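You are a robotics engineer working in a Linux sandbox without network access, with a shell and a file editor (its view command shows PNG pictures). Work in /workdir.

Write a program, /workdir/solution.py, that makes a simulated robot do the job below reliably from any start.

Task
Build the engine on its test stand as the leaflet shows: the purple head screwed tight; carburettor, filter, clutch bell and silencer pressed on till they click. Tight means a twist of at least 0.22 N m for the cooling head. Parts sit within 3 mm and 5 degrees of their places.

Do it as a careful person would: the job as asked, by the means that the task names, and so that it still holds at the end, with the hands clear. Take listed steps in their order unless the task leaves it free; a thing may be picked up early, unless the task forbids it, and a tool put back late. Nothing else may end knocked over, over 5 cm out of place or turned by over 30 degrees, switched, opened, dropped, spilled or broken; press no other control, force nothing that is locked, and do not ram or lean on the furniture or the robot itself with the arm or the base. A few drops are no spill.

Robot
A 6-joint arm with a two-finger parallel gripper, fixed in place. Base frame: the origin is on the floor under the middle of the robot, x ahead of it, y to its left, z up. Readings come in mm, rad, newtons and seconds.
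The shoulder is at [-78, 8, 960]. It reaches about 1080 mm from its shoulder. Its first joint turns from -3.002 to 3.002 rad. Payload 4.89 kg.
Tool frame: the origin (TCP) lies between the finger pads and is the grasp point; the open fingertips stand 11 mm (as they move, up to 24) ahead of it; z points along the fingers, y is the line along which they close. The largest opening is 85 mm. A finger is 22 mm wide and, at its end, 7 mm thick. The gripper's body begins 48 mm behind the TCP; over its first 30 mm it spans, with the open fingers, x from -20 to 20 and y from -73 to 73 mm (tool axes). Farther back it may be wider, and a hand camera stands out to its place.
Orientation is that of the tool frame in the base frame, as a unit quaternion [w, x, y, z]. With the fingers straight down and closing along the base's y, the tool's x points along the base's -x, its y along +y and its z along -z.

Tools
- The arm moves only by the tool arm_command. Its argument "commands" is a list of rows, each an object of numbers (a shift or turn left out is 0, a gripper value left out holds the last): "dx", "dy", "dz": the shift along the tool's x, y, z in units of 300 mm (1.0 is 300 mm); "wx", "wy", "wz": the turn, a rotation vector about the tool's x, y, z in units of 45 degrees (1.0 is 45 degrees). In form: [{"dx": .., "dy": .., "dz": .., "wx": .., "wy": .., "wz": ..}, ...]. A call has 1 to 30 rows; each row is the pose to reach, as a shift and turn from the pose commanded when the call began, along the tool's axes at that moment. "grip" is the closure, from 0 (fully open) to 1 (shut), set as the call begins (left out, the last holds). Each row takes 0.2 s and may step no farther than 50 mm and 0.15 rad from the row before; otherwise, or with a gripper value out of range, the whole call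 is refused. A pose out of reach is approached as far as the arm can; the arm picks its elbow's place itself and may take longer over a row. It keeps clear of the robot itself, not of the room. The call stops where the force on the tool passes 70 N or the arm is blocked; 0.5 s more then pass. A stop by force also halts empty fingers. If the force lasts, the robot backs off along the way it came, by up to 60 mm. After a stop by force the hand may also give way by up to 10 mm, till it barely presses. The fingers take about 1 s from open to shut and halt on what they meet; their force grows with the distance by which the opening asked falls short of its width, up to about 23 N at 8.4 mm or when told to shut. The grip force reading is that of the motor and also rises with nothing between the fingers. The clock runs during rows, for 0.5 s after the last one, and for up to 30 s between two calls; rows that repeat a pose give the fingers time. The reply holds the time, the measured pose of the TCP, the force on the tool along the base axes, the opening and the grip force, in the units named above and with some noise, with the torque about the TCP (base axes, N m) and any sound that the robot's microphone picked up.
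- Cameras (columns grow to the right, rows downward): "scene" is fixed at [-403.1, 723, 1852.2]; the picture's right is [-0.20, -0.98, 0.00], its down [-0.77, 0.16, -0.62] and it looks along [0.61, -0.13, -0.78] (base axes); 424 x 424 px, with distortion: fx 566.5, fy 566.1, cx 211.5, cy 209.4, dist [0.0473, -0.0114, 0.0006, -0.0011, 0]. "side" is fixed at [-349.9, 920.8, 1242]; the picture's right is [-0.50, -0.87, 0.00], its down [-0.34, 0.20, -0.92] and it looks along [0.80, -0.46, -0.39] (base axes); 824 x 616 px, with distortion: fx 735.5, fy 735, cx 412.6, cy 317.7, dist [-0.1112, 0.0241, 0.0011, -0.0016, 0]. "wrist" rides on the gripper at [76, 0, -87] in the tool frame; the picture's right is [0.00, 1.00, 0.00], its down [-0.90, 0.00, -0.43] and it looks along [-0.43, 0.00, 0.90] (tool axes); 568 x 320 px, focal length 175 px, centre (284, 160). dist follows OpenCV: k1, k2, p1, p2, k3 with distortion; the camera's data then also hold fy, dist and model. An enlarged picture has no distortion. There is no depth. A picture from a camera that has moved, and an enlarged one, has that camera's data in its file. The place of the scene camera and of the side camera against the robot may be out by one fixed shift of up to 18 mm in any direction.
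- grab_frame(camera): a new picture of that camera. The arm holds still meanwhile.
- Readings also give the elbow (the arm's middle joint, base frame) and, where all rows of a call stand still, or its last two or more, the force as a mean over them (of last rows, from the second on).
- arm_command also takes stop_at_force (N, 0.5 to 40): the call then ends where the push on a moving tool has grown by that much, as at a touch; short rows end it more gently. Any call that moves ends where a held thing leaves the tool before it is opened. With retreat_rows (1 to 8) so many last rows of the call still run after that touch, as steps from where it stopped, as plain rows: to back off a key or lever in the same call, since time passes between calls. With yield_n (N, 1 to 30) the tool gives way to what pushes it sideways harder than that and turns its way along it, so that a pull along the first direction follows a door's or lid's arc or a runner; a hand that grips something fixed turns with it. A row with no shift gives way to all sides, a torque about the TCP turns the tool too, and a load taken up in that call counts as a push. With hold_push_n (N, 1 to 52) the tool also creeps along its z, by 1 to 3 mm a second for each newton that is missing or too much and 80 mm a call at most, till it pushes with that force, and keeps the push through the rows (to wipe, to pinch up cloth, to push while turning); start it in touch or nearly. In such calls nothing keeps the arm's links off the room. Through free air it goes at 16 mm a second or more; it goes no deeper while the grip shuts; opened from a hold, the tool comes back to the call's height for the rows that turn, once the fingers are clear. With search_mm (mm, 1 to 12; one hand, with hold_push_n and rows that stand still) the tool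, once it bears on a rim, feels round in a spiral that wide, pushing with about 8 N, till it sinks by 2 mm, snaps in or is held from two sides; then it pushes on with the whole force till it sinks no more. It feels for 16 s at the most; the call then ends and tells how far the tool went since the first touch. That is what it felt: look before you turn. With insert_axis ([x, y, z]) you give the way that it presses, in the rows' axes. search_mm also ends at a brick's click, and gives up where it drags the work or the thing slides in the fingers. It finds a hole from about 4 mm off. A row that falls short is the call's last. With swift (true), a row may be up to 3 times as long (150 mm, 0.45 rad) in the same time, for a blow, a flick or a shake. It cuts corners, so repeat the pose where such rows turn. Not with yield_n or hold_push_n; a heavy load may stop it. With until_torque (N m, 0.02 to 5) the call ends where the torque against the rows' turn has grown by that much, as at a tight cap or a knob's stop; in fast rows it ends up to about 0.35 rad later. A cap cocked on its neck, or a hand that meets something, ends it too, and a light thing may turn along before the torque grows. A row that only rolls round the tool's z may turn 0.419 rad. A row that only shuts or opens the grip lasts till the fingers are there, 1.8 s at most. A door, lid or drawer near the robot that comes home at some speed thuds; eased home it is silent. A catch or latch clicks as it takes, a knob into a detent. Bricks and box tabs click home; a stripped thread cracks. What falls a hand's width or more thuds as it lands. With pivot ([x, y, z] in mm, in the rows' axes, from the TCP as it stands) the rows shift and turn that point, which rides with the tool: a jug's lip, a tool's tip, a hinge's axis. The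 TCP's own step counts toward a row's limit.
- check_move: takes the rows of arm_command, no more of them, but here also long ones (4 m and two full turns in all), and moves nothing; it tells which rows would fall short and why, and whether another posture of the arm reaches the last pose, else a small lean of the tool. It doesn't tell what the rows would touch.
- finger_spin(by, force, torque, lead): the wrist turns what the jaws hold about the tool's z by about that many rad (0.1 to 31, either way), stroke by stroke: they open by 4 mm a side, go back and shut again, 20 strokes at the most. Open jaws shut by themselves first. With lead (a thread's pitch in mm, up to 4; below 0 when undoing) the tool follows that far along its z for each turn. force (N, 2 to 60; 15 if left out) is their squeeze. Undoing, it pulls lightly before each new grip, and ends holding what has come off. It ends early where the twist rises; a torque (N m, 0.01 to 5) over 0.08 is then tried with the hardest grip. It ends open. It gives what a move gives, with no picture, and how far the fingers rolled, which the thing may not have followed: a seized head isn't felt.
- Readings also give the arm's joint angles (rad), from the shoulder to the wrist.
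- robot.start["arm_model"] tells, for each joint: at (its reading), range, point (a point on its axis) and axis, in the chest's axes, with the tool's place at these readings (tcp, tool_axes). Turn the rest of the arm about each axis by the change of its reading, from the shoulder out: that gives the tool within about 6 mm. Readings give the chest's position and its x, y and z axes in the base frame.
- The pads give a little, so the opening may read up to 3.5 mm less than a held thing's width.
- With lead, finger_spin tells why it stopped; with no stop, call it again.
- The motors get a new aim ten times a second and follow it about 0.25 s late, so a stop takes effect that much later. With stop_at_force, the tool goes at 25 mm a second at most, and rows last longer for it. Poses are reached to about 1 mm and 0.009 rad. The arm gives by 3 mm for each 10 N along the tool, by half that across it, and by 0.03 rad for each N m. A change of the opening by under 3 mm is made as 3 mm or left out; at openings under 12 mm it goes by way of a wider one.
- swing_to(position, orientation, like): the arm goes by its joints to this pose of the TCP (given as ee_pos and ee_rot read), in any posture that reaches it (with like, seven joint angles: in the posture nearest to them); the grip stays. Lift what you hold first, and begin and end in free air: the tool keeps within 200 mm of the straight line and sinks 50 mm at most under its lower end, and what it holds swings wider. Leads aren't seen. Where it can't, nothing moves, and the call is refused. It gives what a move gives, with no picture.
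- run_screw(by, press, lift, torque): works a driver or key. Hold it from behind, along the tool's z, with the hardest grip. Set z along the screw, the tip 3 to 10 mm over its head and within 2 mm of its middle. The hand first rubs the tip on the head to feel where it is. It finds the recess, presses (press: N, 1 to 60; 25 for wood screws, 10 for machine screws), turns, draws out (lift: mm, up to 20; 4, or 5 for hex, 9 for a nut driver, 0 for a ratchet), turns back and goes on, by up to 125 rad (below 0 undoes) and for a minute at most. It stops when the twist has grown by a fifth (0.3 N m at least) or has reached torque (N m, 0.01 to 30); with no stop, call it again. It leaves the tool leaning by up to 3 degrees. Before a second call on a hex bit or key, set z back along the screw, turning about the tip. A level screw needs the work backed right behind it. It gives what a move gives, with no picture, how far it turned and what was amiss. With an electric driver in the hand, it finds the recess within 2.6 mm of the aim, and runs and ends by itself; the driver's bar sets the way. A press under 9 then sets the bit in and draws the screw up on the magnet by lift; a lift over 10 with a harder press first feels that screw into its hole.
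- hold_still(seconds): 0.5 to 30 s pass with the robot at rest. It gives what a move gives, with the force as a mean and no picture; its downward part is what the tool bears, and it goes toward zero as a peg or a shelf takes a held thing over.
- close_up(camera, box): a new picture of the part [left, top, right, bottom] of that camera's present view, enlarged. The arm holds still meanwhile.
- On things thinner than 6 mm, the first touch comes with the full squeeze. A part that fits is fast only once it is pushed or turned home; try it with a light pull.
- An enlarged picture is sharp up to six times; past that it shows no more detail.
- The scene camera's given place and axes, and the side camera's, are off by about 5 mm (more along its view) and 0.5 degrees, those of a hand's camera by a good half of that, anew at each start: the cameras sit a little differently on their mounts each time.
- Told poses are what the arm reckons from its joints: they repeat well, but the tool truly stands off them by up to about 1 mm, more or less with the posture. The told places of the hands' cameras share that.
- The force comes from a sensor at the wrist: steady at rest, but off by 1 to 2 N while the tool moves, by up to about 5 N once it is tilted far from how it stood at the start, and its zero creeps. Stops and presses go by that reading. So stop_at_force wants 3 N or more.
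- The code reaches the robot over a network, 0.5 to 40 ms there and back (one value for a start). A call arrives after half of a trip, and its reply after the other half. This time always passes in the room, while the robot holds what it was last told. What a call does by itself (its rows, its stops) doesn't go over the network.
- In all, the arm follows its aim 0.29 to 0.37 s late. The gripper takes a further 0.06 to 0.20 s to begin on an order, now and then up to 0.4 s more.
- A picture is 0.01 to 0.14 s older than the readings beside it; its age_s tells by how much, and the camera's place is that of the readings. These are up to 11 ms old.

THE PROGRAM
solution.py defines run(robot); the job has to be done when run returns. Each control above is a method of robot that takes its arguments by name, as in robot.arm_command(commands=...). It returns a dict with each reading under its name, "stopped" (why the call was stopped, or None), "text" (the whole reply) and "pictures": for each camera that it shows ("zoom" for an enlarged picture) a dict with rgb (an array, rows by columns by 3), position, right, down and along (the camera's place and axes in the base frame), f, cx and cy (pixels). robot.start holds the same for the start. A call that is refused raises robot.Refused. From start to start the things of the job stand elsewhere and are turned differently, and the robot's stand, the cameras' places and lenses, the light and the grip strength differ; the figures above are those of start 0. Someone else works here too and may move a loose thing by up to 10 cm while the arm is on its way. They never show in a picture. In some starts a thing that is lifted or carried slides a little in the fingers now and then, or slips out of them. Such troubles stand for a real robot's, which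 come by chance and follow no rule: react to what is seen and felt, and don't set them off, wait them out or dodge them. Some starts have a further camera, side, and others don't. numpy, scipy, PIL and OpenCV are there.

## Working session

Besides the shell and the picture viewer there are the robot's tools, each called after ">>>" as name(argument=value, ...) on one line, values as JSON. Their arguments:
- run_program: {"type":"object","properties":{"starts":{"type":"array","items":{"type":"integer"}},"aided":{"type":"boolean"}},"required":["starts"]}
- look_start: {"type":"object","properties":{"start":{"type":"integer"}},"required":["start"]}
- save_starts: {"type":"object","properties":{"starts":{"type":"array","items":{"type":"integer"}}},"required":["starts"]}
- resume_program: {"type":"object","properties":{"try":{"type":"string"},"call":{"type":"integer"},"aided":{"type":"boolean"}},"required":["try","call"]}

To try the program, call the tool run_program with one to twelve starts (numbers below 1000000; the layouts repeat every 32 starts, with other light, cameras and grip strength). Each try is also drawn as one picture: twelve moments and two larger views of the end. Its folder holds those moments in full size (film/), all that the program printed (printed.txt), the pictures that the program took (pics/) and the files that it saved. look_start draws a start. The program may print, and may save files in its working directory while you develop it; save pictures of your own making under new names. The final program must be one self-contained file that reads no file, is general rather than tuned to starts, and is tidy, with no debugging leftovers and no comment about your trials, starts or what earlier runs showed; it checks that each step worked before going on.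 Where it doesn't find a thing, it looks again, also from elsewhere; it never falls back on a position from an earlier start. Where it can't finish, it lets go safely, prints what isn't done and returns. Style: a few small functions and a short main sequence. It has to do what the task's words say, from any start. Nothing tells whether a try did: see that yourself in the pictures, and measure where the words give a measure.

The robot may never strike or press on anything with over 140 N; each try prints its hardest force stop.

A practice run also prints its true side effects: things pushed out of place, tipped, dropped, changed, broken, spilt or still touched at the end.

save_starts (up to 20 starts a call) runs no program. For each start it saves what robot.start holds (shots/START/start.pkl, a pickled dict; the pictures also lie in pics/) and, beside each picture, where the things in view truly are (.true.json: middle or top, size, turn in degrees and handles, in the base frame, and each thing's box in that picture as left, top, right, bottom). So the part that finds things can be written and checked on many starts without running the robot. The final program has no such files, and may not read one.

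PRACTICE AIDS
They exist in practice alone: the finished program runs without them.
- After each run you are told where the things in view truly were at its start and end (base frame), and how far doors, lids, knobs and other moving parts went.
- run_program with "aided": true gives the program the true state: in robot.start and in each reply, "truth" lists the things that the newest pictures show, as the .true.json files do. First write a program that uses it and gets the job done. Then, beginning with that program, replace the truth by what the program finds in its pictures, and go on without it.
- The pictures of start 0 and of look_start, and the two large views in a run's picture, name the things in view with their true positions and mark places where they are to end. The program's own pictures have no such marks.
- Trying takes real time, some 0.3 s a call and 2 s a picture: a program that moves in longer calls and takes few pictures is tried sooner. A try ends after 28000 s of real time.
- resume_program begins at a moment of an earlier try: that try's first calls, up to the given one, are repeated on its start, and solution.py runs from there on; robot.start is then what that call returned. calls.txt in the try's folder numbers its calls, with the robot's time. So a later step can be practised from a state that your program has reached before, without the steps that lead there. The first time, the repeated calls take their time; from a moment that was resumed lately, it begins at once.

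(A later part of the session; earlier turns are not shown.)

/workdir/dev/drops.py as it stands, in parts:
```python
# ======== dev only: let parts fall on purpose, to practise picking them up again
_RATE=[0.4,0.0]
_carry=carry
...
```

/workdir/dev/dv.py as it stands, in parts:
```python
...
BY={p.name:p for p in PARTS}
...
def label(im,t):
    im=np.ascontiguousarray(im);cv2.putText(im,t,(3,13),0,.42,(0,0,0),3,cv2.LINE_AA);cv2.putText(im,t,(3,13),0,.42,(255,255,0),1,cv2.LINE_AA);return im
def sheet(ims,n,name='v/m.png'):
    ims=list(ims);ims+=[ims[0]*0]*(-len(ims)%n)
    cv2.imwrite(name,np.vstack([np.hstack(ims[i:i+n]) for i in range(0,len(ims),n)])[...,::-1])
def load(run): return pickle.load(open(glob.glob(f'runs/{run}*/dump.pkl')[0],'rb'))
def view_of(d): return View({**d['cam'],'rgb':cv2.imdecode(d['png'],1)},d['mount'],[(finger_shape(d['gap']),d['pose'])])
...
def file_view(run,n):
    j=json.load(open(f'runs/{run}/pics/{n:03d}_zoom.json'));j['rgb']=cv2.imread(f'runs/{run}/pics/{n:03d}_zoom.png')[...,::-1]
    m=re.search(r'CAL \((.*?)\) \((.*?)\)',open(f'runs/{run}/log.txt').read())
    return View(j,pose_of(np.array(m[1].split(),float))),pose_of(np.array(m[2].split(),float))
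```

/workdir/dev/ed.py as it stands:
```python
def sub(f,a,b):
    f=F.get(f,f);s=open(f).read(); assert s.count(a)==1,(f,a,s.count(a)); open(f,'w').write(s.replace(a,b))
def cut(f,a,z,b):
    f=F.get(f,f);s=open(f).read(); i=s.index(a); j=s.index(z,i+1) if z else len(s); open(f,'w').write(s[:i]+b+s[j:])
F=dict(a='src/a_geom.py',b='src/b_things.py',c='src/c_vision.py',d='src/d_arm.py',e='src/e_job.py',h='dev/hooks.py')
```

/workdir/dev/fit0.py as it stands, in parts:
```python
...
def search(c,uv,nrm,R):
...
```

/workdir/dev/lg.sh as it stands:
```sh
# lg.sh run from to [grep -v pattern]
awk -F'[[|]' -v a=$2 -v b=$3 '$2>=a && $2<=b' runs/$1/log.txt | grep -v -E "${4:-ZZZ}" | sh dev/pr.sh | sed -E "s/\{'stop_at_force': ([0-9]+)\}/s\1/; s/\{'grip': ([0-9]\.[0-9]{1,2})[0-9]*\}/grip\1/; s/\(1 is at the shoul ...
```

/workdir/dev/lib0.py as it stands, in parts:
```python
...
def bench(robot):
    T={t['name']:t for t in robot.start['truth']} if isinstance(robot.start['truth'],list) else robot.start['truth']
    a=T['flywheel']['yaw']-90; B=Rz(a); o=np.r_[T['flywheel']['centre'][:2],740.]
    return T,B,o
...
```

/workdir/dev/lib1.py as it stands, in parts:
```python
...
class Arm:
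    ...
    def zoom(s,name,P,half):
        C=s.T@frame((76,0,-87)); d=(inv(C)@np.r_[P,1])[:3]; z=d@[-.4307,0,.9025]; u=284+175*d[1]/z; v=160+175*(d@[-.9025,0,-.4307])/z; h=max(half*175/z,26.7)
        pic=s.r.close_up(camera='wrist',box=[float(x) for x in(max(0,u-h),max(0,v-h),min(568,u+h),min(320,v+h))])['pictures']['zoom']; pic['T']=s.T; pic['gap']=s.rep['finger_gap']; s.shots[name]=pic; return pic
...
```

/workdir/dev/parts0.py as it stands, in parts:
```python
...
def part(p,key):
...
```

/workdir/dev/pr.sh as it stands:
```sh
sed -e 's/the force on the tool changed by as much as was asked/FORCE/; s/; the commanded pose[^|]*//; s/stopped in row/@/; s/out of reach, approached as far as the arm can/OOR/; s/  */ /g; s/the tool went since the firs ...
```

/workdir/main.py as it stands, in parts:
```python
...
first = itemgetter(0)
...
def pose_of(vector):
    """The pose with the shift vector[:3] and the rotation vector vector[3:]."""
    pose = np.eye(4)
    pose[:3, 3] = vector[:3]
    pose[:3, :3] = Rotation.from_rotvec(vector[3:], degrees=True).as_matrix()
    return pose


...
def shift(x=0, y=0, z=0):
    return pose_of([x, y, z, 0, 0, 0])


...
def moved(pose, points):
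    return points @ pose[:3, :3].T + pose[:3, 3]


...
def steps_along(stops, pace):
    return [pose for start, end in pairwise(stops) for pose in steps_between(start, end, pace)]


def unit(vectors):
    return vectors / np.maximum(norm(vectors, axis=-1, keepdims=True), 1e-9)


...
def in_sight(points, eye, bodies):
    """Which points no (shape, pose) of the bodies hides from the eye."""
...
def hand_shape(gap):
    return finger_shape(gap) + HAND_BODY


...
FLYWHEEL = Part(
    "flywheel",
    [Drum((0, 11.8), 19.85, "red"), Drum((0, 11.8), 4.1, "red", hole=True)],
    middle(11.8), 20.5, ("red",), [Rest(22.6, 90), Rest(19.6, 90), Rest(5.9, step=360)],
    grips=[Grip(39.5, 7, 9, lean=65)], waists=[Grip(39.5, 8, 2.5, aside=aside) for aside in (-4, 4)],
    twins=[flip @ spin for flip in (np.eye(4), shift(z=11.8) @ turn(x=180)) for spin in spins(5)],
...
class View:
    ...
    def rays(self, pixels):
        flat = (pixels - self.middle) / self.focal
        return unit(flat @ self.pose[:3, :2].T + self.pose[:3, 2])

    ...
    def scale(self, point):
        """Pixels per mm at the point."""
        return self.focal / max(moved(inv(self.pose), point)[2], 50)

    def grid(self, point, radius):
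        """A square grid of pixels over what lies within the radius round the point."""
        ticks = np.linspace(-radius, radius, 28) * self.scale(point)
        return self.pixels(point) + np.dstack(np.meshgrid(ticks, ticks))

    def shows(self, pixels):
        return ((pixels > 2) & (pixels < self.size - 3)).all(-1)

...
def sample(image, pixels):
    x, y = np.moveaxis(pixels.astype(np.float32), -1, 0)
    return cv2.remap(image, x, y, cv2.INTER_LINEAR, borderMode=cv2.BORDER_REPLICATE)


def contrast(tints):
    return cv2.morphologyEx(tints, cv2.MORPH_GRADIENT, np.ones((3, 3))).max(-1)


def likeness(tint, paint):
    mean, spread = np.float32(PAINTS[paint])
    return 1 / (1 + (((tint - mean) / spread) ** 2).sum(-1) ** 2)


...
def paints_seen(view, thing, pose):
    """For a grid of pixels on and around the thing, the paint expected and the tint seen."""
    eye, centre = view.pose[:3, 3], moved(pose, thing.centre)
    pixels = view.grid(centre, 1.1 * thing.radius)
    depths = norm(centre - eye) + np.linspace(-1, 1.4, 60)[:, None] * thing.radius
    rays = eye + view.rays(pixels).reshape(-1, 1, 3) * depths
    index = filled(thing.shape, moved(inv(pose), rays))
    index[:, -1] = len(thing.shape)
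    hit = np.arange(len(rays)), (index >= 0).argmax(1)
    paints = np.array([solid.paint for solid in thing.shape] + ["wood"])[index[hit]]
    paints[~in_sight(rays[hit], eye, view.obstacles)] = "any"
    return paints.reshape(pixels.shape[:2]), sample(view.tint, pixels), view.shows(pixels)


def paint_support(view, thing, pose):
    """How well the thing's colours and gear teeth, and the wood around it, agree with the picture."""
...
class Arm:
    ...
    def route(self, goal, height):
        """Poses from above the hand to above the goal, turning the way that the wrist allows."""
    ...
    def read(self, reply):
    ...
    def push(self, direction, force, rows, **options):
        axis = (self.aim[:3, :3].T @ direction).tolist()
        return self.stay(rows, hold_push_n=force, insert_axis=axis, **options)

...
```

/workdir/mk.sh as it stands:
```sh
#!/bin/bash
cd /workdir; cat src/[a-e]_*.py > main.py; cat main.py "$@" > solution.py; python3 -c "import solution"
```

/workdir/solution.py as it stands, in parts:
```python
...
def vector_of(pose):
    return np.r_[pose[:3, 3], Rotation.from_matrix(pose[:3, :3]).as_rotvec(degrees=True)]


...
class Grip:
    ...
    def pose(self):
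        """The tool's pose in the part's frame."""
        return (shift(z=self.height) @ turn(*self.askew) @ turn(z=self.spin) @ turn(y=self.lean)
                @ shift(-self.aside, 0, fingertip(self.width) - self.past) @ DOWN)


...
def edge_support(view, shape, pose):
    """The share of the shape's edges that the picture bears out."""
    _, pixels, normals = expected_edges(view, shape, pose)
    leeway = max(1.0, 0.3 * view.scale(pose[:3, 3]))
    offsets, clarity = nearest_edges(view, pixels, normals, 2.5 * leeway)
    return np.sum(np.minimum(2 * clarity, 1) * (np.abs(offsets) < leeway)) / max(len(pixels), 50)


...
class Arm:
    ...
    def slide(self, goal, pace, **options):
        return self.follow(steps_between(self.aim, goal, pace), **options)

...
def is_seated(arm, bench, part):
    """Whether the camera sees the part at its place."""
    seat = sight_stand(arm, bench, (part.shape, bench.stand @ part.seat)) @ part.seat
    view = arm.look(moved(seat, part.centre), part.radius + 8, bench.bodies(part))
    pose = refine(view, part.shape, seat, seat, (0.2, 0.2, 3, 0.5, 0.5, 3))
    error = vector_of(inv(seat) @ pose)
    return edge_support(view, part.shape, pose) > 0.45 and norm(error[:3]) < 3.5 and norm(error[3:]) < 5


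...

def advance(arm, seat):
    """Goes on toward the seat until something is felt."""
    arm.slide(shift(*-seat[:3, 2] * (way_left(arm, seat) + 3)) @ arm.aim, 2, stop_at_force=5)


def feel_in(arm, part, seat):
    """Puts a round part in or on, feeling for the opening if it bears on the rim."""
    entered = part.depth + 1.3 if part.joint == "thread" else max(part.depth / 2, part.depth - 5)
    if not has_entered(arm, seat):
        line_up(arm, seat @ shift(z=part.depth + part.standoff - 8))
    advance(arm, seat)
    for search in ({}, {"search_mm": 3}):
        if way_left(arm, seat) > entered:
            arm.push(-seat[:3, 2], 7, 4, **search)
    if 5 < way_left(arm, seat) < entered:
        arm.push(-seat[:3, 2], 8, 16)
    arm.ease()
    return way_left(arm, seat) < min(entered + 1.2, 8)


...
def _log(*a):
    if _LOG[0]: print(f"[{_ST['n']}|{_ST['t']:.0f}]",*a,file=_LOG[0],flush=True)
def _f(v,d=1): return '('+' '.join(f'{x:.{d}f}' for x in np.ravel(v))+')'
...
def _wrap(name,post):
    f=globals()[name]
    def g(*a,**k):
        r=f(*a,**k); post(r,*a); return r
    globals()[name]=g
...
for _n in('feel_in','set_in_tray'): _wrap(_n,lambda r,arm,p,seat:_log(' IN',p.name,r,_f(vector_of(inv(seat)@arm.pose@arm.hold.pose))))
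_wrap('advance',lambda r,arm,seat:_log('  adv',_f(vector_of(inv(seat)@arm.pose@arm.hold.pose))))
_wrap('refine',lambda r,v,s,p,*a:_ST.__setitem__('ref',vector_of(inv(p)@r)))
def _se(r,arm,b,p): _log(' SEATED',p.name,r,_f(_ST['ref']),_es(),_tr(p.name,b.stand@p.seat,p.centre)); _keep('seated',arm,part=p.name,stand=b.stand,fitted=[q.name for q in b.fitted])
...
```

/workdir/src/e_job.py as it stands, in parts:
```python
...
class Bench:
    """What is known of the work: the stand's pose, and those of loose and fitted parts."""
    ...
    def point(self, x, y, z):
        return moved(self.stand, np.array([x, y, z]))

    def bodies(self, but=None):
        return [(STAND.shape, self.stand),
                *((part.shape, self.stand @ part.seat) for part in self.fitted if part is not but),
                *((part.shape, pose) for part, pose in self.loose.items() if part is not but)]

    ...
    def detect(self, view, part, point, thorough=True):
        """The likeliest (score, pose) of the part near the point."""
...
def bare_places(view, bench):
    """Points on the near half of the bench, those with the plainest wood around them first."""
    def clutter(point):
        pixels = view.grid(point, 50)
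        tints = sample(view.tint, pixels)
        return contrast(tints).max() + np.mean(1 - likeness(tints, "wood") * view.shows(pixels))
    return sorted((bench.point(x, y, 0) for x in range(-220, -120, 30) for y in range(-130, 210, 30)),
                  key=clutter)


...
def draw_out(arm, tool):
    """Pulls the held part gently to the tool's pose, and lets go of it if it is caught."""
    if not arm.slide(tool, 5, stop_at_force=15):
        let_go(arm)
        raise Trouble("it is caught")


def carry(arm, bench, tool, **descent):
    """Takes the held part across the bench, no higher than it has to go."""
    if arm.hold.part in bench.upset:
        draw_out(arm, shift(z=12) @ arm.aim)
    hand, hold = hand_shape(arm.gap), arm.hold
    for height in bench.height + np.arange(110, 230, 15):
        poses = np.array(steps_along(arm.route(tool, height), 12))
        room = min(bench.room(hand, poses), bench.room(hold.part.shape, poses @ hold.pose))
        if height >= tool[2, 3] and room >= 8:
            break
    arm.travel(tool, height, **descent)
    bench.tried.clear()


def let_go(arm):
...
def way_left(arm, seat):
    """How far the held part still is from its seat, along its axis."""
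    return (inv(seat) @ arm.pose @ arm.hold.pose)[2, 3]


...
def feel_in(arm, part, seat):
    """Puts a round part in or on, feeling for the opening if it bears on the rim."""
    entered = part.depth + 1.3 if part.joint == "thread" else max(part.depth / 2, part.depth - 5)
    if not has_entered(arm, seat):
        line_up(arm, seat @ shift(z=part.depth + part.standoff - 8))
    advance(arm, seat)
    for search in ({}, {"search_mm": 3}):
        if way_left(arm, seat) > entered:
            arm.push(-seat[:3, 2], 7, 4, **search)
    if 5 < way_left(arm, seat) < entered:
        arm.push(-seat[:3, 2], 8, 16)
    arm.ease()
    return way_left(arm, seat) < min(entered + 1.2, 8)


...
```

```bash
cd /workdir && cat > dev/sl.py <<'EOF'
from dv import *
for f in sorted(glob.glob('runs/0*/log.txt')):
    if int(f[5:8])<12: continue
    L=open(f).read().split('\n');m=re.search(r'CAL \((.*?)\) \((.*?)\)','\n'.join(L))
    if not m: continue
    S=inv(pose_of(np.array(m[2].split(),float)))
    for i,l in enumerate(L):
        m=re.search(r'SAY The (.*): it slipped',l)
        if not m: continue
        j=max(k for k in range(i) if ' PICK ' in L[k])
        ind=any('DROP' in x for x in L[j:i])
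        if m[1] in('fuel tank','carburettor'): continue
        P=[moved(S,np.array(x[1].split(),float)) for x in (re.search(r' arm .*?\(([-\d. ]+)\) F',y) for y in L[j:i]) if x]
        if not P: continue
        out='?'
        for y in L[i+1:]:
            d=re.search(r'detect2 '+m[1]+r' (0\.[4-9]\d) \((.*?)\) ax \((.*?)\)',y)
            if d: q=np.array(d[2].split(),float);out='%3.0f mm to x%4.0f axz %s'%(norm((q-P[-1])[:2]),q[0],d[3].split()[2]);break
            if 'not found' in y or ' PICK ' in y: out='LOST' if 'not found' in y else 'picked';break
        print('ind' if ind else 'nat',m[1][-5:],'z%3.0f x%4.0f'%(P[-1][2],P[-1][0]),out)
EOF
OMP_NUM_THREADS=1 python3 dev/sl.py | sort -k2,2 -k3,3 | cut -c1-1,4- | pr -2 -t -w 110 | head -60
```

```text
i  bell z 75 x	-0  28 mm to x	 0 axz 1.00	       i ilter z189 x-118 picked
i  bell z 76 x	15  12 mm to x	21 axz 0.07	       n ilter z199 x -77  13 mm to x -87 axz 0.06
i  bell z 81 x	 0  26 mm to x	-1 axz 0.97	       i ilter z200 x -13 269 mm to x-186 axz -0.00
i  bell z 84 x	15  38 mm to x	17 axz 1.00	       n liner z 82 x-223  28 mm to x-195 axz 0.10
i  bell z 89 x	15 picked			       n liner z109 x  46 picked
i  bell z 92 x	14  48 mm to x	20 axz 1.00	       i liner z110 x-134  34 mm to x-108 axz 0.10
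i  bell z 99 x	15 134 mm to x	91 axz 0.00	       n liner z110 x -41 picked
n  bell z 42 x-131   5 mm to x-134 axz 1.00	       n liner z110 x-189 LOST
n  bell z 64 x	 0   9 mm to x	 8 axz 1.00	       i liner z134 x-175  78 mm to x-117 axz -1.00
i  bell z105 x-130   1 mm to x-130 axz 1.00	       n liner z139 x  72  21 mm to x  51 axz 0.39
i  bell z110 x	 4 picked			       i liner z161 x	1 171 mm to x -92 axz 0.10
i  bell z110 x	 5  44 mm to x	 8 axz 1.00	       i liner z165 x  -0 164 mm to x 163 axz 1.00
i  bell z110 x-114 106 mm to x-202 axz 1.00	       i liner z169 x -11 138 mm to x -98 axz 0.10
n  bell z110 x	15  22 mm to x	30 axz -0.77	       i liner z169 x -58 picked
n  bell z110 x-220   0 mm to x-220 axz 1.00	       i liner z169 x-129  59 mm to x -71 axz -1.00
i  bell z125 x	14 picked			       i liner z169 x-149 picked
i  head z 74 x 107 picked			       n liner z169 x	6  43 mm to x -16 axz -1.00
n  head z 73 x-189 picked			       i liner z170 x	3 picked
i  head z124 x-130   1 mm to x-132 axz 1.00	       i liner z170 x  13 130 mm to x  55 axz -1.00
i  head z173 x	 0   1 mm to x	-0 axz 1.00	       i liner z170 x -13 picked
i  head z174 x	-1 picked			       i liner z170 x -39   0 mm to x -39 axz 1.00
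i  head z178 x	 1 picked			       i liner z170 x -72  90 mm to x -80 axz -1.00
n  head z183 x	-3 picked			       n liner z170 x  17  89 mm to x  67 axz 0.10
i  head z184 x -20 LOST				       n liner z170 x-106 129 mm to x-235 axz 0.10
i  head z184 x -43 107 mm to x-150 axz -1.00	       n liner z170 x-119  84 mm to x-190 axz 0.10
n  head z184 x	-0 picked			       i nsert z 82 x -81 picked
i  head z185 x -95   1 mm to x -95 axz 1.00	       i nsert z 90 x -17 picked
i  head z185 x-130   0 mm to x-130 axz 1.00	       n nsert z110 x-217 LOST
n  head z185 x -27 picked			       n nsert z134 x  -3 picked
n  head z185 x -42  43 mm to x -67 axz -0.00	       i nsert z141 x  -2 125 mm to x-127 axz 1.00
n  head z185 x-201  16 mm to x-190 axz -0.00	       i nsert z141 x -11 picked
n  head z186 x	-4 picked			       i nsert z144 x	0   1 mm to x  -1 axz 1.00
n  head z186 x-159 135 mm to x -86 axz -1.00	       i nsert z145 x  -1 134 mm to x-130 axz 1.00
n  head z186 x-161 picked			       i nsert z147 x	6  10 mm to x  -4 axz 0.99
i encer z 69 x -19 ?				       i nsert z151 x  -0   5 mm to x  -5 axz 0.99
i encer z 74 x -18 712 mm to x 280 axz 0.00	       i nsert z155 x -52  36 mm to x -87 axz -0.73
i encer z 98 x -20   8 mm to x -18 axz 0.00	       i nsert z155 x -97  66 mm to x-160 axz 1.00
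i encer z101 x	 1 828 mm to x 515 axz -0.00	       i nsert z155 x-170   1 mm to x-170 axz 1.00
i encer z104 x	 0  10 mm to x	-0 axz -0.19	       i nsert z156 x  47   8 mm to x  39 axz 0.99
i encer z109 x	-4   1 mm to x	-4 axz 0.00	       n nsert z156 x -37  59 mm to x -91 axz 1.00
i encer z109 x -11 170 mm to x-177 axz 0.00	       i wheel z 62 x-166 picked
i encer z110 x -10 151 mm to x-151 axz -0.00	       i wheel z 69 x-188   4 mm to x-191 axz 1.00
i encer z110 x -11 846 mm to x 823 axz -0.00	       i wheel z 73 x -80  46 mm to x -69 axz 1.00
n encer z110 x	 0   8 mm to x	 8 axz -0.13	       i wheel z 74 x  -0  10 mm to x  -0 axz -0.00
n encer z110 x	-0  61 mm to x	-8 axz 0.00	       i wheel z 78 x -80 picked
i encer z111 x -14  20 mm to x -25 axz 0.00	       i wheel z 89 x -81  58 mm to x -22 axz 1.00
n encer z111 x -20 124 mm to x	98 axz -0.00	       n wheel z 62 x	0  35 mm to x  -2 axz 1.00
i ilter z 63 x -93 picked			       i wheel z105 x -80 picked
i ilter z110 x -59   1 mm to x -58 axz 1.00	       n wheel z109 x -26  36 mm to x	9 axz 1.00
i ilter z110 x -70 171 mm to x	 9 axz -0.00	       n wheel z109 x -60  85 mm to x-111 axz 1.00
i ilter z110 x-180 238 mm to x	10 axz 0.51	       i wheel z110 x -52 picked
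i ilter z111 x-148  73 mm to x-153 axz -1.00	       i wheel z110 x -73 LOST
i ilter z118 x	59  51 mm to x 110 axz -0.00	       n wheel z110 x -13  21 mm to x  -8 axz 1.00
i ilter z152 x	-0 picked			       n wheel z110 x -33  12 mm to x -24 axz 1.00
i ilter z154 x -39  78 mm to x -68 axz -0.00	       n wheel z110 x -57 137 mm to x-143 axz 1.00
i ilter z155 x	30  78 mm to x	38 axz -0.96	       n wheel z110 x -80  29 mm to x -80 axz 1.00
n ilter z156 x-185 picked			       n wheel z110 x -80  63 mm to x-122 axz 1.00
i ilter z170 x -29 picked			       i wheel z122 x-226 picked
i ilter z174 x	-0   2 mm to x	 2 axz 1.00	       n wheel z125 x-225  26 mm to x-247 axz 1.00
i ilter z175 x	-0  77 mm to x	77 axz 0.81	       i wheel z140 x-130 182 mm to x -47 axz -0.00
```

```bash
cd /workdir && export OMP_NUM_THREADS=1 && python3 - <<'EOF'
exec(open('dev/ed.py').read())
sub('e','''    if arm.hold.part in bench.upset:
        draw_out(arm, shift(z=12) @ arm.aim)
    hand, hold = hand_shape(arm.gap), arm.hold
    for height in bench.height + np.arange(110, 230, 15):
        poses = np.array(steps_along(arm.route(tool, height), 12))
        room = min(bench.room(hand, poses), bench.room(hold.part.shape, poses @ hold.pose))
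        if height >= tool[2, 3] and room >= 8:
            break
''','''    hand, hold = hand_shape(arm.gap), arm.hold
    lifted = min(arm.aim[2, 3] + 55, bench.height + 110)
    if hold.part in bench.upset:
        draw_out(arm, shift(z=12) @ arm.aim)
    for height in max(lifted, tool[2, 3]) + np.arange(0, 140, 10):
        poses = np.array(steps_along(arm.route(tool, height), 12))
        room = min(bench.room(hand, poses), bench.room(hold.part.shape, poses @ hold.pose))
        if room >= 8 or height > bench.height + 210:
            break
''')
sub('e','''    """Points on the near half of the bench, those with the plainest wood around them first."""
    def clutter(point):
        pixels = view.grid(point, 50)
        tints = sample(view.tint, pixels)
        return contrast(tints).max() + np.mean(1 - likeness(tints, "wood") * view.shows(pixels))
    return sorted((bench.point(x, y, 0) for x in range(-220, -120, 30) for y in range(-130, 210, 30)),
                  key=clutter)
''','''    """Points before the stand: first those with plain wood around them, far from the bench's edge."""
    def drawback(place):
        pixels = view.grid(bench.point(*place), 50)
        tints = sample(view.tint, pixels)
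        clutter = contrast(tints).max() + np.mean(1 - likeness(tints, "wood") * view.shows(pixels))
        return clutter - place[0] / 600

    places = product(range(-220, -120, 30), range(-130, 210, 30), [0])
    return [bench.point(*place) for place in sorted(places, key=drawback)]
''')
EOF
./mk.sh dev/hooks.py; cat > dev/bp.py <<'EOF'
from dv import *
import os
ims=[]
for r in sorted(glob.glob('runs/024*')):
    run=r[5:]
    ks=sorted(int(os.path.basename(f).split('_')[0]) for f in glob.glob(r+'/pics/*zoom.png'))
    fs=[json.load(open(f'{r}/pics/{k:03d}_zoom.json'))['f'] for k in ks[:25]]
    k=[k for k,f in zip(ks,fs) if abs(f-fs[0])<.01][1]
    v,S=file_view(run,k);b=Bench();b.stand=S
    P=bare_places(v,b);im=np.clip(v.rgb,0,255).astype(np.uint8)
    for i,p in enumerate(P[:4]): cv2.circle(im,tuple(v.pixels(p).astype(int)),int(30*v.scale(p)),(255,0,0) if i==0 else (0,0,255),1,cv2.LINE_AA)
    c=v.pixels(b.point(-140,20,0));ims.append(label(cv2.getRectSubPix(im,(340,200),(float(c[0]),float(c[1]))),run[9:]+' '+str(moved(inv(S),P[0]).round()[:2])))
sheet(ims,4)
EOF
python3 dev/bp.py
```

```text
(no output)
```

View /workdir/v/m.png

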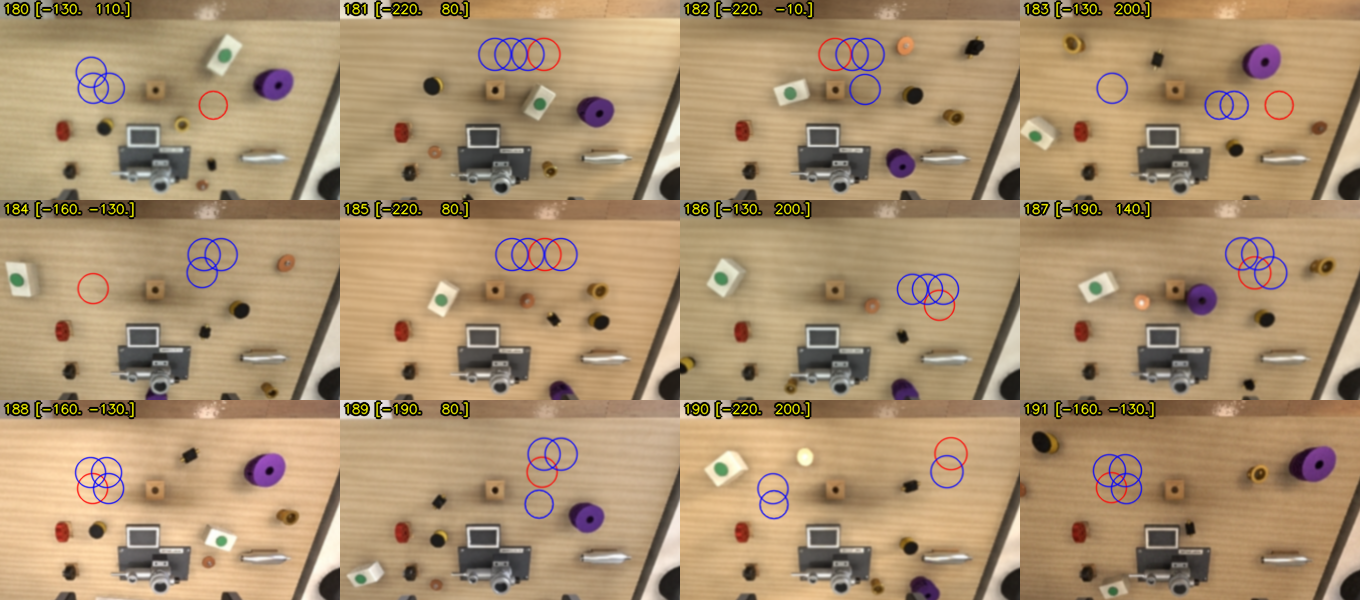

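```bash
cd /workdir && sed -i 's/^_SEED=3/_SEED=4/; s/^_RATE=\[0.4,0.0\]/_RATE=[0.35,0.0]/' dev/drops.py && ./mk.sh dev/hooks.py dev/drops.py
```

```text
(no output)
```

>>> run_program(starts=[193,196,202,209], aided=true)

```text
start 193: the program ran to its end; ended at 835 s after 355 calls; force stops 0; side effects: none; picture: runs/025_start193/film.png
truly, at the start (base frame, mm): cylinder liner middle [508.0, 483.0, 755.0], turned 70.0 degrees; glow plug insert middle [426.0, 527.0, 751.0], turned 10.0 degrees; flywheel middle [573.0, 565.0, 763.0], turned 135.0 degrees; fuel tank middle [535.0, 833.0, 762.0], turned -17.0 degrees; cooling head middle [268.0, 786.0, 764.0], turned 15.0 degrees; carburettor middle [338.0, 615.0, 758.0], turned 8.0 degrees; air filter middle [705.0, 562.0, 758.0], turned 61.0 degrees; silencer middle [313.0, 910.0, 757.0], turned -45.0 degrees; clutch bell middle [644.0, 629.0, 760.0], turned 135.0 degrees
truly, at the end (base frame, mm): cylinder liner middle [491.0, 760.0, 827.0], turned 84.0 degrees; glow plug insert middle [491.0, 761.0, 848.0], turned 11.0 degrees; flywheel middle [546.0, 706.0, 790.0], turned 45.0 degrees; fuel tank middle [468.0, 688.0, 770.0], turned -45.0 degrees; cooling head middle [491.0, 760.0, 857.0], turned -24.0 degrees; carburettor middle [530.0, 722.0, 822.0], turned 135.0 degrees; air filter middle [530.0, 722.0, 848.0], turned 165.0 degrees; silencer middle [435.0, 816.0, 816.0], turned 45.0 degrees; clutch bell middle [558.0, 693.0, 790.0], turned -135.0 degrees; engine leaflet middle [725.0, 852.0, 873.0], turned -44.0 degrees
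[50] The fuel tank: it slipped out of the fingers.
[272] The clutch bell: it slipped out of the fingers.

start 196: the program ran to its end; ended at 2334 s after 542 calls; force stops 0; side effects: en carb on the floor; picture: runs/025_start196/film.png
truly, at the start (base frame, mm): cylinder liner middle [1001.0, 66.0, 755.0], turned -148.0 degrees; glow plug insert middle [716.0, 137.0, 751.0], turned -16.0 degrees; flywheel middle [855.0, -56.0, 763.0], turned 90.0 degrees; fuel tank middle [797.0, 13.0, 762.0], turned 66.0 degrees; cooling head middle [783.0, 271.0, 764.0], turned -33.0 degrees; carburettor middle [826.0, 355.0, 758.0], turned -136.0 degrees; air filter middle [941.0, 261.0, 758.0], turned 66.0 degrees; silencer middle [915.0, 372.0, 757.0], turned -90.0 degrees; clutch bell middle [950.0, -61.0, 760.0], turned 90.0 degrees
truly, at the end (base frame, mm): cylinder liner middle [935.0, 140.0, 827.0], turned 102.0 degrees; glow plug insert middle [935.0, 140.0, 848.0], turned -16.0 degrees; flywheel middle [855.0, -56.0, 763.0], turned 90.0 degrees; fuel tank middle [868.0, 106.0, 770.0], turned 90.0 degrees; cooling head middle [935.0, 140.0, 857.0], turned -85.0 degrees; carburettor middle [-69.0, 402.0, 9.0], turned -167.0 degrees; air filter middle [941.0, 261.0, 758.0], turned 66.0 degrees; silencer middle [915.0, 372.0, 757.0], turned -90.0 degrees; clutch bell middle [950.0, -61.0, 760.0], turned 90.0 degrees; engine leaflet middle [1164.0, 102.0, 873.0], turned -97.0 degrees
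[72] The cylinder liner: it slipped out of the fingers.
[188] The cooling head: it slipped out of the fingers.
[232] The carburettor: it slipped out of the fingers.
[338] The carburettor: it is no longer where it was seen.
[434] The carburettor: it was not found.
[534] The carburettor: the hand cannot get at it.
[541] CRASH ~~~~~~~^^^^^^^^^^^^^^^^^^^^^^^^^
  File "solution.py", line 1293, in g
    r=f(**k); assert _time.time()-_ST.setdefault('t0',_time.time())<3000,'dev cutoff'; _ST['n']+=1; _ST['t']=r.get('t',_ST['t'])
                     ^^^^^^^^^^^^^^^^^^^^^^^^^^^^^^^^^^^^^^^^^^^^^^^^^^^
AssertionError: dev cutoff

start 202: the program ran to its end; ended at 1518 s after 567 calls; force stops 0; side effects: none; picture: runs/025_start202/film.png
truly, at the start (base frame, mm): cylinder liner middle [668.0, 703.0, 755.0], turned 136.0 degrees; glow plug insert middle [777.0, 622.0, 751.0], turned 46.0 degrees; flywheel middle [644.0, 494.0, 763.0], turned 135.0 degrees; fuel tank middle [625.0, 411.0, 762.0], turned -111.0 degrees; cooling head middle [464.0, 871.0, 764.0], turned 115.0 degrees; carburettor middle [504.0, 419.0, 758.0], turned -99.0 degrees; air filter middle [417.0, 660.0, 758.0], turned -87.0 degrees; silencer middle [384.0, 839.0, 757.0], turned -45.0 degrees; clutch bell middle [715.0, 558.0, 760.0], turned 135.0 degrees
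truly, at the end (base frame, mm): cylinder liner middle [562.0, 690.0, 827.0], turned 166.0 degrees; glow plug insert middle [562.0, 690.0, 848.0], turned 93.0 degrees; flywheel middle [617.0, 635.0, 790.0], turned -135.0 degrees; fuel tank middle [539.0, 617.0, 770.0], turned -45.0 degrees; cooling head middle [562.0, 689.0, 857.0], turned 109.0 degrees; carburettor middle [600.0, 651.0, 822.0], turned 135.0 degrees; air filter middle [600.0, 651.0, 848.0], turned 3.0 degrees; silencer middle [506.0, 746.0, 816.0], turned 45.0 degrees; clutch bell middle [629.0, 623.0, 790.0], turned 45.0 degrees; engine leaflet middle [728.0, 916.0, 873.0], turned -55.0 degrees
[46] The fuel tank: it slipped out of the fingers.
[206] The carburettor: it slipped out of the fingers.
[305] The flywheel: it slipped out of the fingers.
[363] The clutch bell: it slipped out of the fingers.
[400] The clutch bell: it slipped out of the fingers.
[473] The silencer: it slipped out of the fingers.
[496] The silencer: it slipped out of the fingers.
[524] The silencer: it cannot be made out between the fingers.

start 209: the program ran to its end; ended at 2680 s after 908 calls; force stops 0; side effects: en head on the floor; picture: runs/025_start209/film.png
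truly, at the start (base frame, mm): cylinder liner middle [702.0, 511.0, 755.0], turned 41.0 degrees; glow plug insert middle [624.0, 748.0, 751.0], turned 63.0 degrees; flywheel middle [715.0, 424.0, 763.0], turned 135.0 degrees; fuel tank middle [781.0, 581.0, 762.0], turned 25.0 degrees; cooling head middle [465.0, 586.0, 764.0], turned -104.0 degrees; carburettor middle [617.0, 446.0, 758.0], turned -77.0 degrees; air filter middle [798.0, 370.0, 758.0], turned 93.0 degrees; silencer middle [455.0, 769.0, 757.0], turned -45.0 degrees; clutch bell middle [786.0, 487.0, 760.0], turned 135.0 degrees
truly, at the end (base frame, mm): cylinder liner middle [633.0, 619.0, 827.0], turned 15.0 degrees; glow plug insert middle [633.0, 619.0, 848.0], turned -93.0 degrees; flywheel middle [690.0, 562.0, 790.0], turned -135.0 degrees; fuel tank middle [610.0, 547.0, 770.0], turned -45.0 degrees; cooling head middle [-557.0, 60.0, 26.0], turned 75.0 degrees; carburettor middle [671.0, 581.0, 822.0], turned -45.0 degrees; air filter middle [671.0, 581.0, 848.0], turned 60.0 degrees; silencer middle [455.0, 769.0, 757.0], turned -45.0 degrees; clutch bell middle [785.0, 487.0, 760.0], turned 46.0 degrees
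truly, parts that move: top desk cabinet drawer slides from 0 (shut) to 315 (open) mm: 0 at the start, 0 to 0 on the way, 0 at the end; pedal bin lid turns from 0 (shut) to 94 (open) degrees: -0 at the start, -0 to -0 on the way, -0 at the end
[45] The fuel tank: it slipped out of the fingers.
[92] The fuel tank: it does not stay in one place.
[109] The fuel tank: it does not stay in one place.
[122] The fuel tank: it slipped out of the fingers.
[240] The cylinder liner: it slipped out of the fingers.
[325] The glow plug insert: it slipped out of the fingers.
[399] The cooling head: it slipped out of the fingers.
[459] The cooling head: it was not found.
[520] The cooling head: it was not found.
[578] The cooling head: it was not found.
[641] The cooling head: it was not found.
[641] GAVE UP the cooling head could not be fitted
[677] The air filter: it slipped out of the fingers.
[715] The air filter: it slipped out of the fingers.
[793] The flywheel: it is not seen at its place.
[819] The flywheel: it is no longer where it was seen.
[842] The flywheel: it is no longer where it was seen.
[890] The flywheel: the hand cannot get at it.
[907] CRASH ~~~~~~~^^^^^^^^^^^^^^^^^^^^^^^^^
  File "solution.py", line 1293, in g
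    r=f(**k); assert _time.time()-_ST.setdefault('t0',_time.time())<3000,'dev cutoff'; _ST['n']+=1; _ST['t']=r.get('t',_ST['t'])
                     ^^^^^^^^^^^^^^^^^^^^^^^^^^^^^^^^^^^^^^^^^^^^^^^^^^^
AssertionError: dev cutoff
```

```bash
cd /workdir && N=24 W=170 sh dev/lg.sh 025_start209 780 794 "detect1"; echo; N=30 W=150 sh dev/lg.sh 025_start209 795 892 "detect1| \. arm"; echo; N=14 W=150 sh dev/lg.sh 025_start202 505 560 "detect1| \. arm|grip"
```

```text
[780|2326] . arm 3 (720.6 530.8 801.0) F (0.3 0.9 -1.0) g 39.3 43.2 
[781|2326] HOLD flywheel (0.5 0.1 -3.4 -0.0 -1.7 -0.0) 0.70 gap 39.3 true (2.1 0.3 -5.3)
[782|2326] sight (0.2 0.1 -0.0) 0.76
[783|2329] . arm 4 (713.8 537.8 798.5) F (0.8 0.6 -0.9) g 39.3 42.6 
[784|2330] . arm 3 (713.8 537.8 798.4) F (0.9 0.5 -1.0) g 39.3 42.5 
[785|2332] . arm 3 (713.8 537.9 799.5) F (0.9 1.0 -0.9) g 39.3 43.1 
[786|2333] ! arm 18 s5 (709.1 542.7 798.5) F (0.0 1.7 -4.2) g 39.3 42.9 @ 6: FORCE
[786|2333] adv (-0.6 0.0 25.7 -0.1 0.1 -0.3)
[787|2335] ! arm 4 {'hold_push_n': 7} (703.9 548.0 798.3) F (2.2 -1.3 -7.2) g 39.3 42.9 
[788|2338] ! arm 16 {'hold_push_n': 8} (692.3 559.5 798.0) F (2.1 -2.1 -7.3) g 39.3 43.2 
[789|2340] . arm 2 (692.1 559.7 798.0) F (0.9 -0.3 -2.2) g 39.3 43.1 
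[789|2340] IN flywheel True (-1.1 -0.0 1.6 -0.2 0.0 -0.2)
[790|2341] . arm 1 grip0.37 (692.1 559.7 798.0) F (1.1 0.6 -1.0) g 54.0 0.0 
[791|2342] . arm 5 (705.2 546.9 838.9) F (0.5 1.3 -1.1) g 54.0 0.1 
[792|2342] sight (-0.1 -0.2 0.2) 0.90
[793|2342] SEATED flywheel False (-0.0 -0.0 3.6 0.1 -0.2 0.0) 0.84 true (0.1 -0.4 3.7)
[793|2342] SAY The flywheel: it is not seen at its place.
[794|2345] . arm 3 (704.9 547.0 940.5) F (0.5 0.8 -1.2) g 54.0 0.0 

[799|2352] detect2 flywheel 0.38 (18.3 -84.7 19.6) ax (0.72 -0.70 0.00) yaw -134.2 true (-15.5 -9.8 30.5)
[809|2352] detect2 flywheel 0.39 (8.3 -82.6 34.1) ax (-0.73 0.69 0.01) yaw 46.6 true (-6.9 -4.2 16.0)
[810|2352] detect2 flywheel 0.40 (8.5 -82.6 33.6) ax (0.73 -0.69 -0.02) yaw -133.5 true (-7.1 -4.3 16.4)
[811|2352] detect2 flywheel 0.36 (10.2 -84.3 22.6) ax (0.67 -0.74 0.00) yaw -137.6 true (-9.5 -4.3 27.5)
[812|2352] detect2 flywheel 0.39 (8.7 -82.7 33.2) ax (-0.73 0.69 0.02) yaw 46.5 true (-7.3 -4.4 16.9)
[813|2352] detect2 flywheel 0.33 (-4.6 -84.3 25.1) ax (-0.58 0.81 -0.06) yaw 35.8 true (0.9 6.2 25.0)
[814|2352] detect2 flywheel 0.32 (14.5 -85.7 19.6) ax (-0.65 0.76 -0.00) yaw 40.6 true (-13.5 -6.4 30.5)
[819|2429] detect2 flywheel 0.28 (0.4 -80.5 50.0) ax (0.70 -0.71 0.00) yaw -135.6 true (0.2 -0.0 0.1)
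[819|2429] SAY The flywheel: it is no longer where it was seen.
[825|2446] detect2 flywheel 0.37 (18.3 -84.4 19.6) ax (0.72 -0.70 0.00) yaw -134.3 true (-15.2 -10.0 30.5)
[834|2446] detect2 flywheel 0.39 (8.4 -82.3 33.9) ax (0.73 -0.69 -0.02) yaw -133.4 true (-6.8 -4.5 16.2)
[835|2446] detect2 flywheel 0.36 (15.5 -85.7 19.6) ax (0.70 -0.72 -0.00) yaw -135.9 true (-14.2 -7.1 30.5)
[836|2446] detect2 flywheel 0.38 (8.7 -82.4 33.2) ax (0.73 -0.69 -0.02) yaw -133.4 true (-7.1 -4.6 16.9)
[837|2446] detect2 flywheel 0.36 (15.4 -84.5 19.6) ax (-0.74 0.67 0.00) yaw 47.9 true (-13.3 -7.9 30.5)
[842|2506] detect2 flywheel 0.29 (0.2 -80.3 50.0) ax (0.70 -0.71 0.00) yaw -135.3 true (0.4 -0.0 0.1)
[842|2506] SAY The flywheel: it is no longer where it was seen.
[848|2523] detect2 flywheel 0.40 (8.8 -82.7 33.2) ax (-0.73 0.69 0.02) yaw 46.5 true (-7.3 -4.5 16.9)
[856|2523] detect2 flywheel 0.22 (0.2 -76.7 50.0) ax (0.73 -0.68 0.00) yaw -133.0 true (2.9 -2.6 0.1)
[857|2523] detect2 flywheel 0.40 (8.8 -82.7 32.9) ax (0.73 -0.69 -0.02) yaw -133.5 true (-7.4 -4.5 17.2)
[858|2523] detect2 flywheel 0.39 (8.4 -82.5 33.6) ax (-0.73 0.69 0.02) yaw 46.5 true (-7.0 -4.3 16.5)
[859|2523] detect2 flywheel 0.40 (9.1 -82.8 32.6) ax (0.73 -0.69 -0.02) yaw -133.4 true (-7.6 -4.6 17.5)
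[860|2523] detect2 flywheel 0.38 (13.7 -85.3 22.6) ax (0.69 -0.72 0.00) yaw -136.2 true (-12.7 -6.1 27.5)
[861|2523] detect2 flywheel 0.39 (11.9 -85.9 19.6) ax (0.66 -0.75 0.00) yaw -138.9 true (-11.9 -4.4 30.5)
[862|2523] detect2 flywheel 0.34 (-4.0 -84.5 23.8) ax (0.57 -0.82 0.05) yaw -145.4 true (0.4 5.8 26.3)
[887|2611] detect2 flywheel 0.21 (-0.1 -76.5 50.0) ax (0.72 -0.69 0.00) yaw -133.6 true (3.3 -2.5 0.1)
[888|2611] detect2 flywheel 0.45 (28.6 -55.7 20.8) ax (-0.63 -0.66 -0.42) yaw 136.2 true (-2.3 -37.5 29.3)
[889|2611] detect2 flywheel 0.30 (8.1 -71.0 26.7) ax (0.69 -0.72 0.01) yaw -136.2 true (1.4 -12.2 23.3)
[890|2611] detect2 flywheel 0.20 (11.0 -61.4 18.4) ax (-0.76 0.61 0.21) yaw 51.4 true (6.2 -21.0 31.7)
[890|2611] SAY The flywheel: the hand cannot get at it.

[506|1366] detect2 silencer 0.52 (2.4 77.6 16.7) ax (-0.79 0.61 0.00) yaw 52.6 true (-3.7 -0.2 2.6)
[511|1400] detect2 silencer 0.58 (0.6 78.7 21.6) ax (-0.69 0.69 -0.20) yaw 44.9 true (-1.6 0.3 -2.2)
[516|1417] detect2 silencer 0.56 (0.7 78.7 21.1) ax (-0.69 0.70 -0.21) yaw 44.6 true (-1.8 0.2 -1.8)
[519|1430] HOLD0 silencer (0.1 0.2 0.2 0.0 -0.8 -0.1) 0.78 gap 27.4 true (1.1 -0.4 1.6)
[519|1430] PICK silencer gap 27.4 post (39 -99) fit spin 0 lean 90 roll -1
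[524|1436] SAY The silencer: it cannot be made out between the fingers.
[529|1450] ! arm 22 s4 (329.0 745.7 798.6) F (-0.9 0.5 0.1) g 27.4 22.1 @ 21: FORCE
[530|1452] MOVED silencer (328 749 792) (331 716 754)
[536|1461] detect2 silencer 0.53 (-143.0 182.3 16.7) ax (0.01 -1.00 0.00) yaw -179.6 true (-1.9 -1.5 -3.4)
[541|1475] detect2 silencer 0.63 (-144.5 181.9 13.7) ax (0.10 -0.99 -0.00) yaw -174.3 true (-1.1 -0.2 -0.4)
[544|1482] HOLD0 silencer (0.6 0.6 -0.6 -0.0 0.0 0.1) 0.77 gap 27.4 true (0.1 1.4 0.4)
[544|1482] PICK silencer gap 27.4 post (154 36) fit spin 0 lean 90 roll 0
[549|1491] HOLD silencer (-0.8 -0.4 0.2 -0.0 0.3 0.1) 0.73 gap 27.4 true (0.3 -1.3 0.5)
[550|1491] sight (0.0 0.6 -0.1) 0.71
```

```bash
cd /workdir && export OMP_NUM_THREADS=1 && python3 - <<'EOF'
exec(open('dev/ed.py').read())
sub('e','''    if 5 < way_left(arm, seat) < entered:
        arm.push(-seat[:3, 2], 8, 16)
''','''    if way_left(arm, seat) < entered and (way_left(arm, seat) > 5 or part is FLYWHEEL):
        arm.push(-seat[:3, 2], 13, 14)
''')
sub('c','''    paints[~in_sight(rays[hit], eye, view.obstacles)] = "any"
''','''    paints[~in_sight(rays[hit], eye, view.obstacles)] = "any"
    around = np.flatnonzero(paints == "wood")
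    behind = rays[around, -1] + 90 * unit(rays[around, -1] - eye)
    paints[around[~in_sight(behind, eye, view.obstacles)]] = "any"
''')
EOF
./mk.sh dev/hooks.py; cat > dev/rd.py <<'EOF'
# rd.py run:part:from:to : detect again
from dv import *
import time
from multiprocessing import Pool
def go(d):
    b=Bench();b.stand=d['stand'];b.fitted=[BY[n] for n in d['fitted']];b.loose={BY[n]:w for n,w in d['loose'].items()};p=BY[d['part']]
    if d['rests']>1:b.upset.add(p)
    v=view_of(d);v.obstacles+=b.bodies(p);t=time.process_time();s,q=b.detect(v,p,d['point'])
    e=lambda q:norm(moved(q,p.centre)-d['true']['centre'])
    return f"{d['n']} {d['part'][-6:]} {'near' if d['near'] else ''} was {d['res'][0]:.2f} err {e(d['res'][1]):.0f} now {s:.2f} err {e(q):.0f} ({time.process_time()-t:.0f}s)"
D=[]
for a in sys.argv[1:]:
    run,part,lo,hi=a.split(':')
    D+=[d for d in load(run) if d['kind']=='detect' and part in d['part'] and int(lo)<=d['n']<=int(hi) and d['res'][0]>.1]
with Pool(2) as p: print('\n'.join(p.map(go,D)))
EOF
python3 dev/rd.py 025_start209:flywheel:795:820 025_start209:flywheel:856:858 025_start209:tank:50:112 | head -40
```

```text
799 ywheel  was 0.38 err 36 now 0.38 err 36 (8s)
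808 ywheel  was 0.20 err 4 now 0.21 err 4 (1s)
809 ywheel  was 0.39 err 18 now 0.40 err 18 (8s)
810 ywheel  was 0.40 err 18 now 0.40 err 18 (8s)
811 ywheel  was 0.36 err 29 now 0.36 err 29 (8s)
812 ywheel  was 0.39 err 19 now 0.40 err 19 (8s)
813 ywheel  was 0.33 err 26 now 0.33 err 26 (8s)
814 ywheel  was 0.32 err 34 now 0.32 err 34 (8s)
819 ywheel near was 0.28 err 0 now 0.41 err 0 (8s)
856 ywheel  was 0.22 err 4 now 0.25 err 4 (1s)
857 ywheel  was 0.40 err 19 now 0.40 err 19 (8s)
858 ywheel  was 0.39 err 18 now 0.40 err 18 (8s)
52 l tank  was 0.14 err 171 now 0.14 err 171 (9s)
53 l tank  was 0.10 err 221 now 0.10 err 221 (9s)
54 l tank  was 0.20 err 71 now 0.20 err 71 (16s)
55 l tank  was 0.40 err 1 now 0.40 err 1 (17s)
56 l tank  was 0.22 err 203 now 0.22 err 203 (16s)
58 l tank  was 0.30 err 356 now 0.30 err 356 (9s)
59 l tank  was 0.16 err 111 now 0.16 err 111 (13s)
60 l tank  was 0.34 err 152 now 0.34 err 152 (10s)
61 l tank  was 0.27 err 155 now 0.27 err 155 (12s)
62 l tank  was 0.16 err 210 now 0.16 err 210 (15s)
63 l tank  was 0.16 err 389 now 0.16 err 389 (10s)
65 l tank  was 0.40 err 161 now 0.40 err 161 (17s)
66 l tank  was 0.43 err 1 now 0.43 err 1 (19s)
68 l tank  was 0.32 err 186 now 0.32 err 186 (17s)
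69 l tank  was 0.31 err 161 now 0.31 err 161 (17s)
70 l tank  was 0.24 err 185 now 0.24 err 185 (17s)
72 l tank  was 0.46 err 1 now 0.46 err 1 (20s)
73 l tank  was 0.41 err 1 now 0.41 err 1 (19s)
74 l tank  was 0.42 err 1 now 0.42 err 1 (20s)
75 l tank  was 0.36 err 155 now 0.36 err 155 (19s)
80 l tank near was 0.54 err 7 now 0.54 err 7 (20s)
86 l tank near was 0.53 err 9 now 0.53 err 9 (21s)
92 l tank near was 0.50 err 0 now 0.52 err 0 (20s)
97 l tank near was 0.56 err 7 now 0.56 err 7 (19s)
103 l tank near was 0.53 err 9 now 0.53 err 9 (19s)
109 l tank near was 0.49 err 0 now 0.51 err 0 (20s)
```

```bash
cd /workdir && export OMP_NUM_THREADS=1 && python3 - <<'EOF'
exec(open('dev/ed.py').read())
sub('c','''    around = np.flatnonzero(paints == "wood")
    behind = rays[around, -1] + 90 * unit(rays[around, -1] - eye)
    paints[around[~in_sight(behind, eye, view.obstacles)]] = "any"
''','')
sub('e','''    return edge_support(view, part.shape, pose) > 0.45 and norm(error[:3]) < 3.5 and norm(error[3:]) < 5
''','''    slack = 6 if part is FLYWHEEL else 3.5      # the bell, clicking on, closes up the flywheel
    return edge_support(view, part.shape, pose) > 0.45 and norm(error[:3]) < slack and norm(error[3:]) < 5
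''')
cut('e','def advance(arm, seat):','def feel_in','')
sub('e','''    advance(arm, seat)
''','''    arm.slide(shift(*-seat[:3, 2] * (way_left(arm, seat) + 3)) @ arm.aim, 2, stop_at_force=5)
''')
sub('h','''_wrap('advance',lambda r,arm,seat:_log('  adv',_f(vector_of(inv(seat)@arm.pose@arm.hold.pose))))
''','')
EOF
./mk.sh; awk 'length > 110 {print FILENAME": "FNR": "length}' solution.py; grep -n "open(\|pickle\|truth\|_log\|advance" solution.py | head; grep -n "def feel_in" -A15 solution.py; md5sum solution.py; cp solution.py solution_cand2.py
```

```text
1160:def feel_in(arm, part, seat):
1161-    """Puts a round part in or on, feeling for the opening if it bears on the rim."""
1162-    entered = part.depth + 1.3 if part.joint == "thread" else max(part.depth / 2, part.depth - 5)
1163-    if not has_entered(arm, seat):
1164-        line_up(arm, seat @ shift(z=part.depth + part.standoff - 8))
1165-    arm.slide(shift(*-seat[:3, 2] * (way_left(arm, seat) + 3)) @ arm.aim, 2, stop_at_force=5)
1166-    for search in ({}, {"search_mm": 3}):
1167-        if way_left(arm, seat) > entered:
1168-            arm.push(-seat[:3, 2], 7, 4, **search)
1169-    if way_left(arm, seat) < entered and (way_left(arm, seat) > 5 or part is FLYWHEEL):
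1170-        arm.push(-seat[:3, 2], 13, 14)
1171-    arm.ease()
1172-    return way_left(arm, seat) < min(entered + 1.2, 8)
1173-
1174-
1175-def set_in_tray(arm, part, seat):
8d0ed3d152c4f086e096d4a020aee317  solution.py
```

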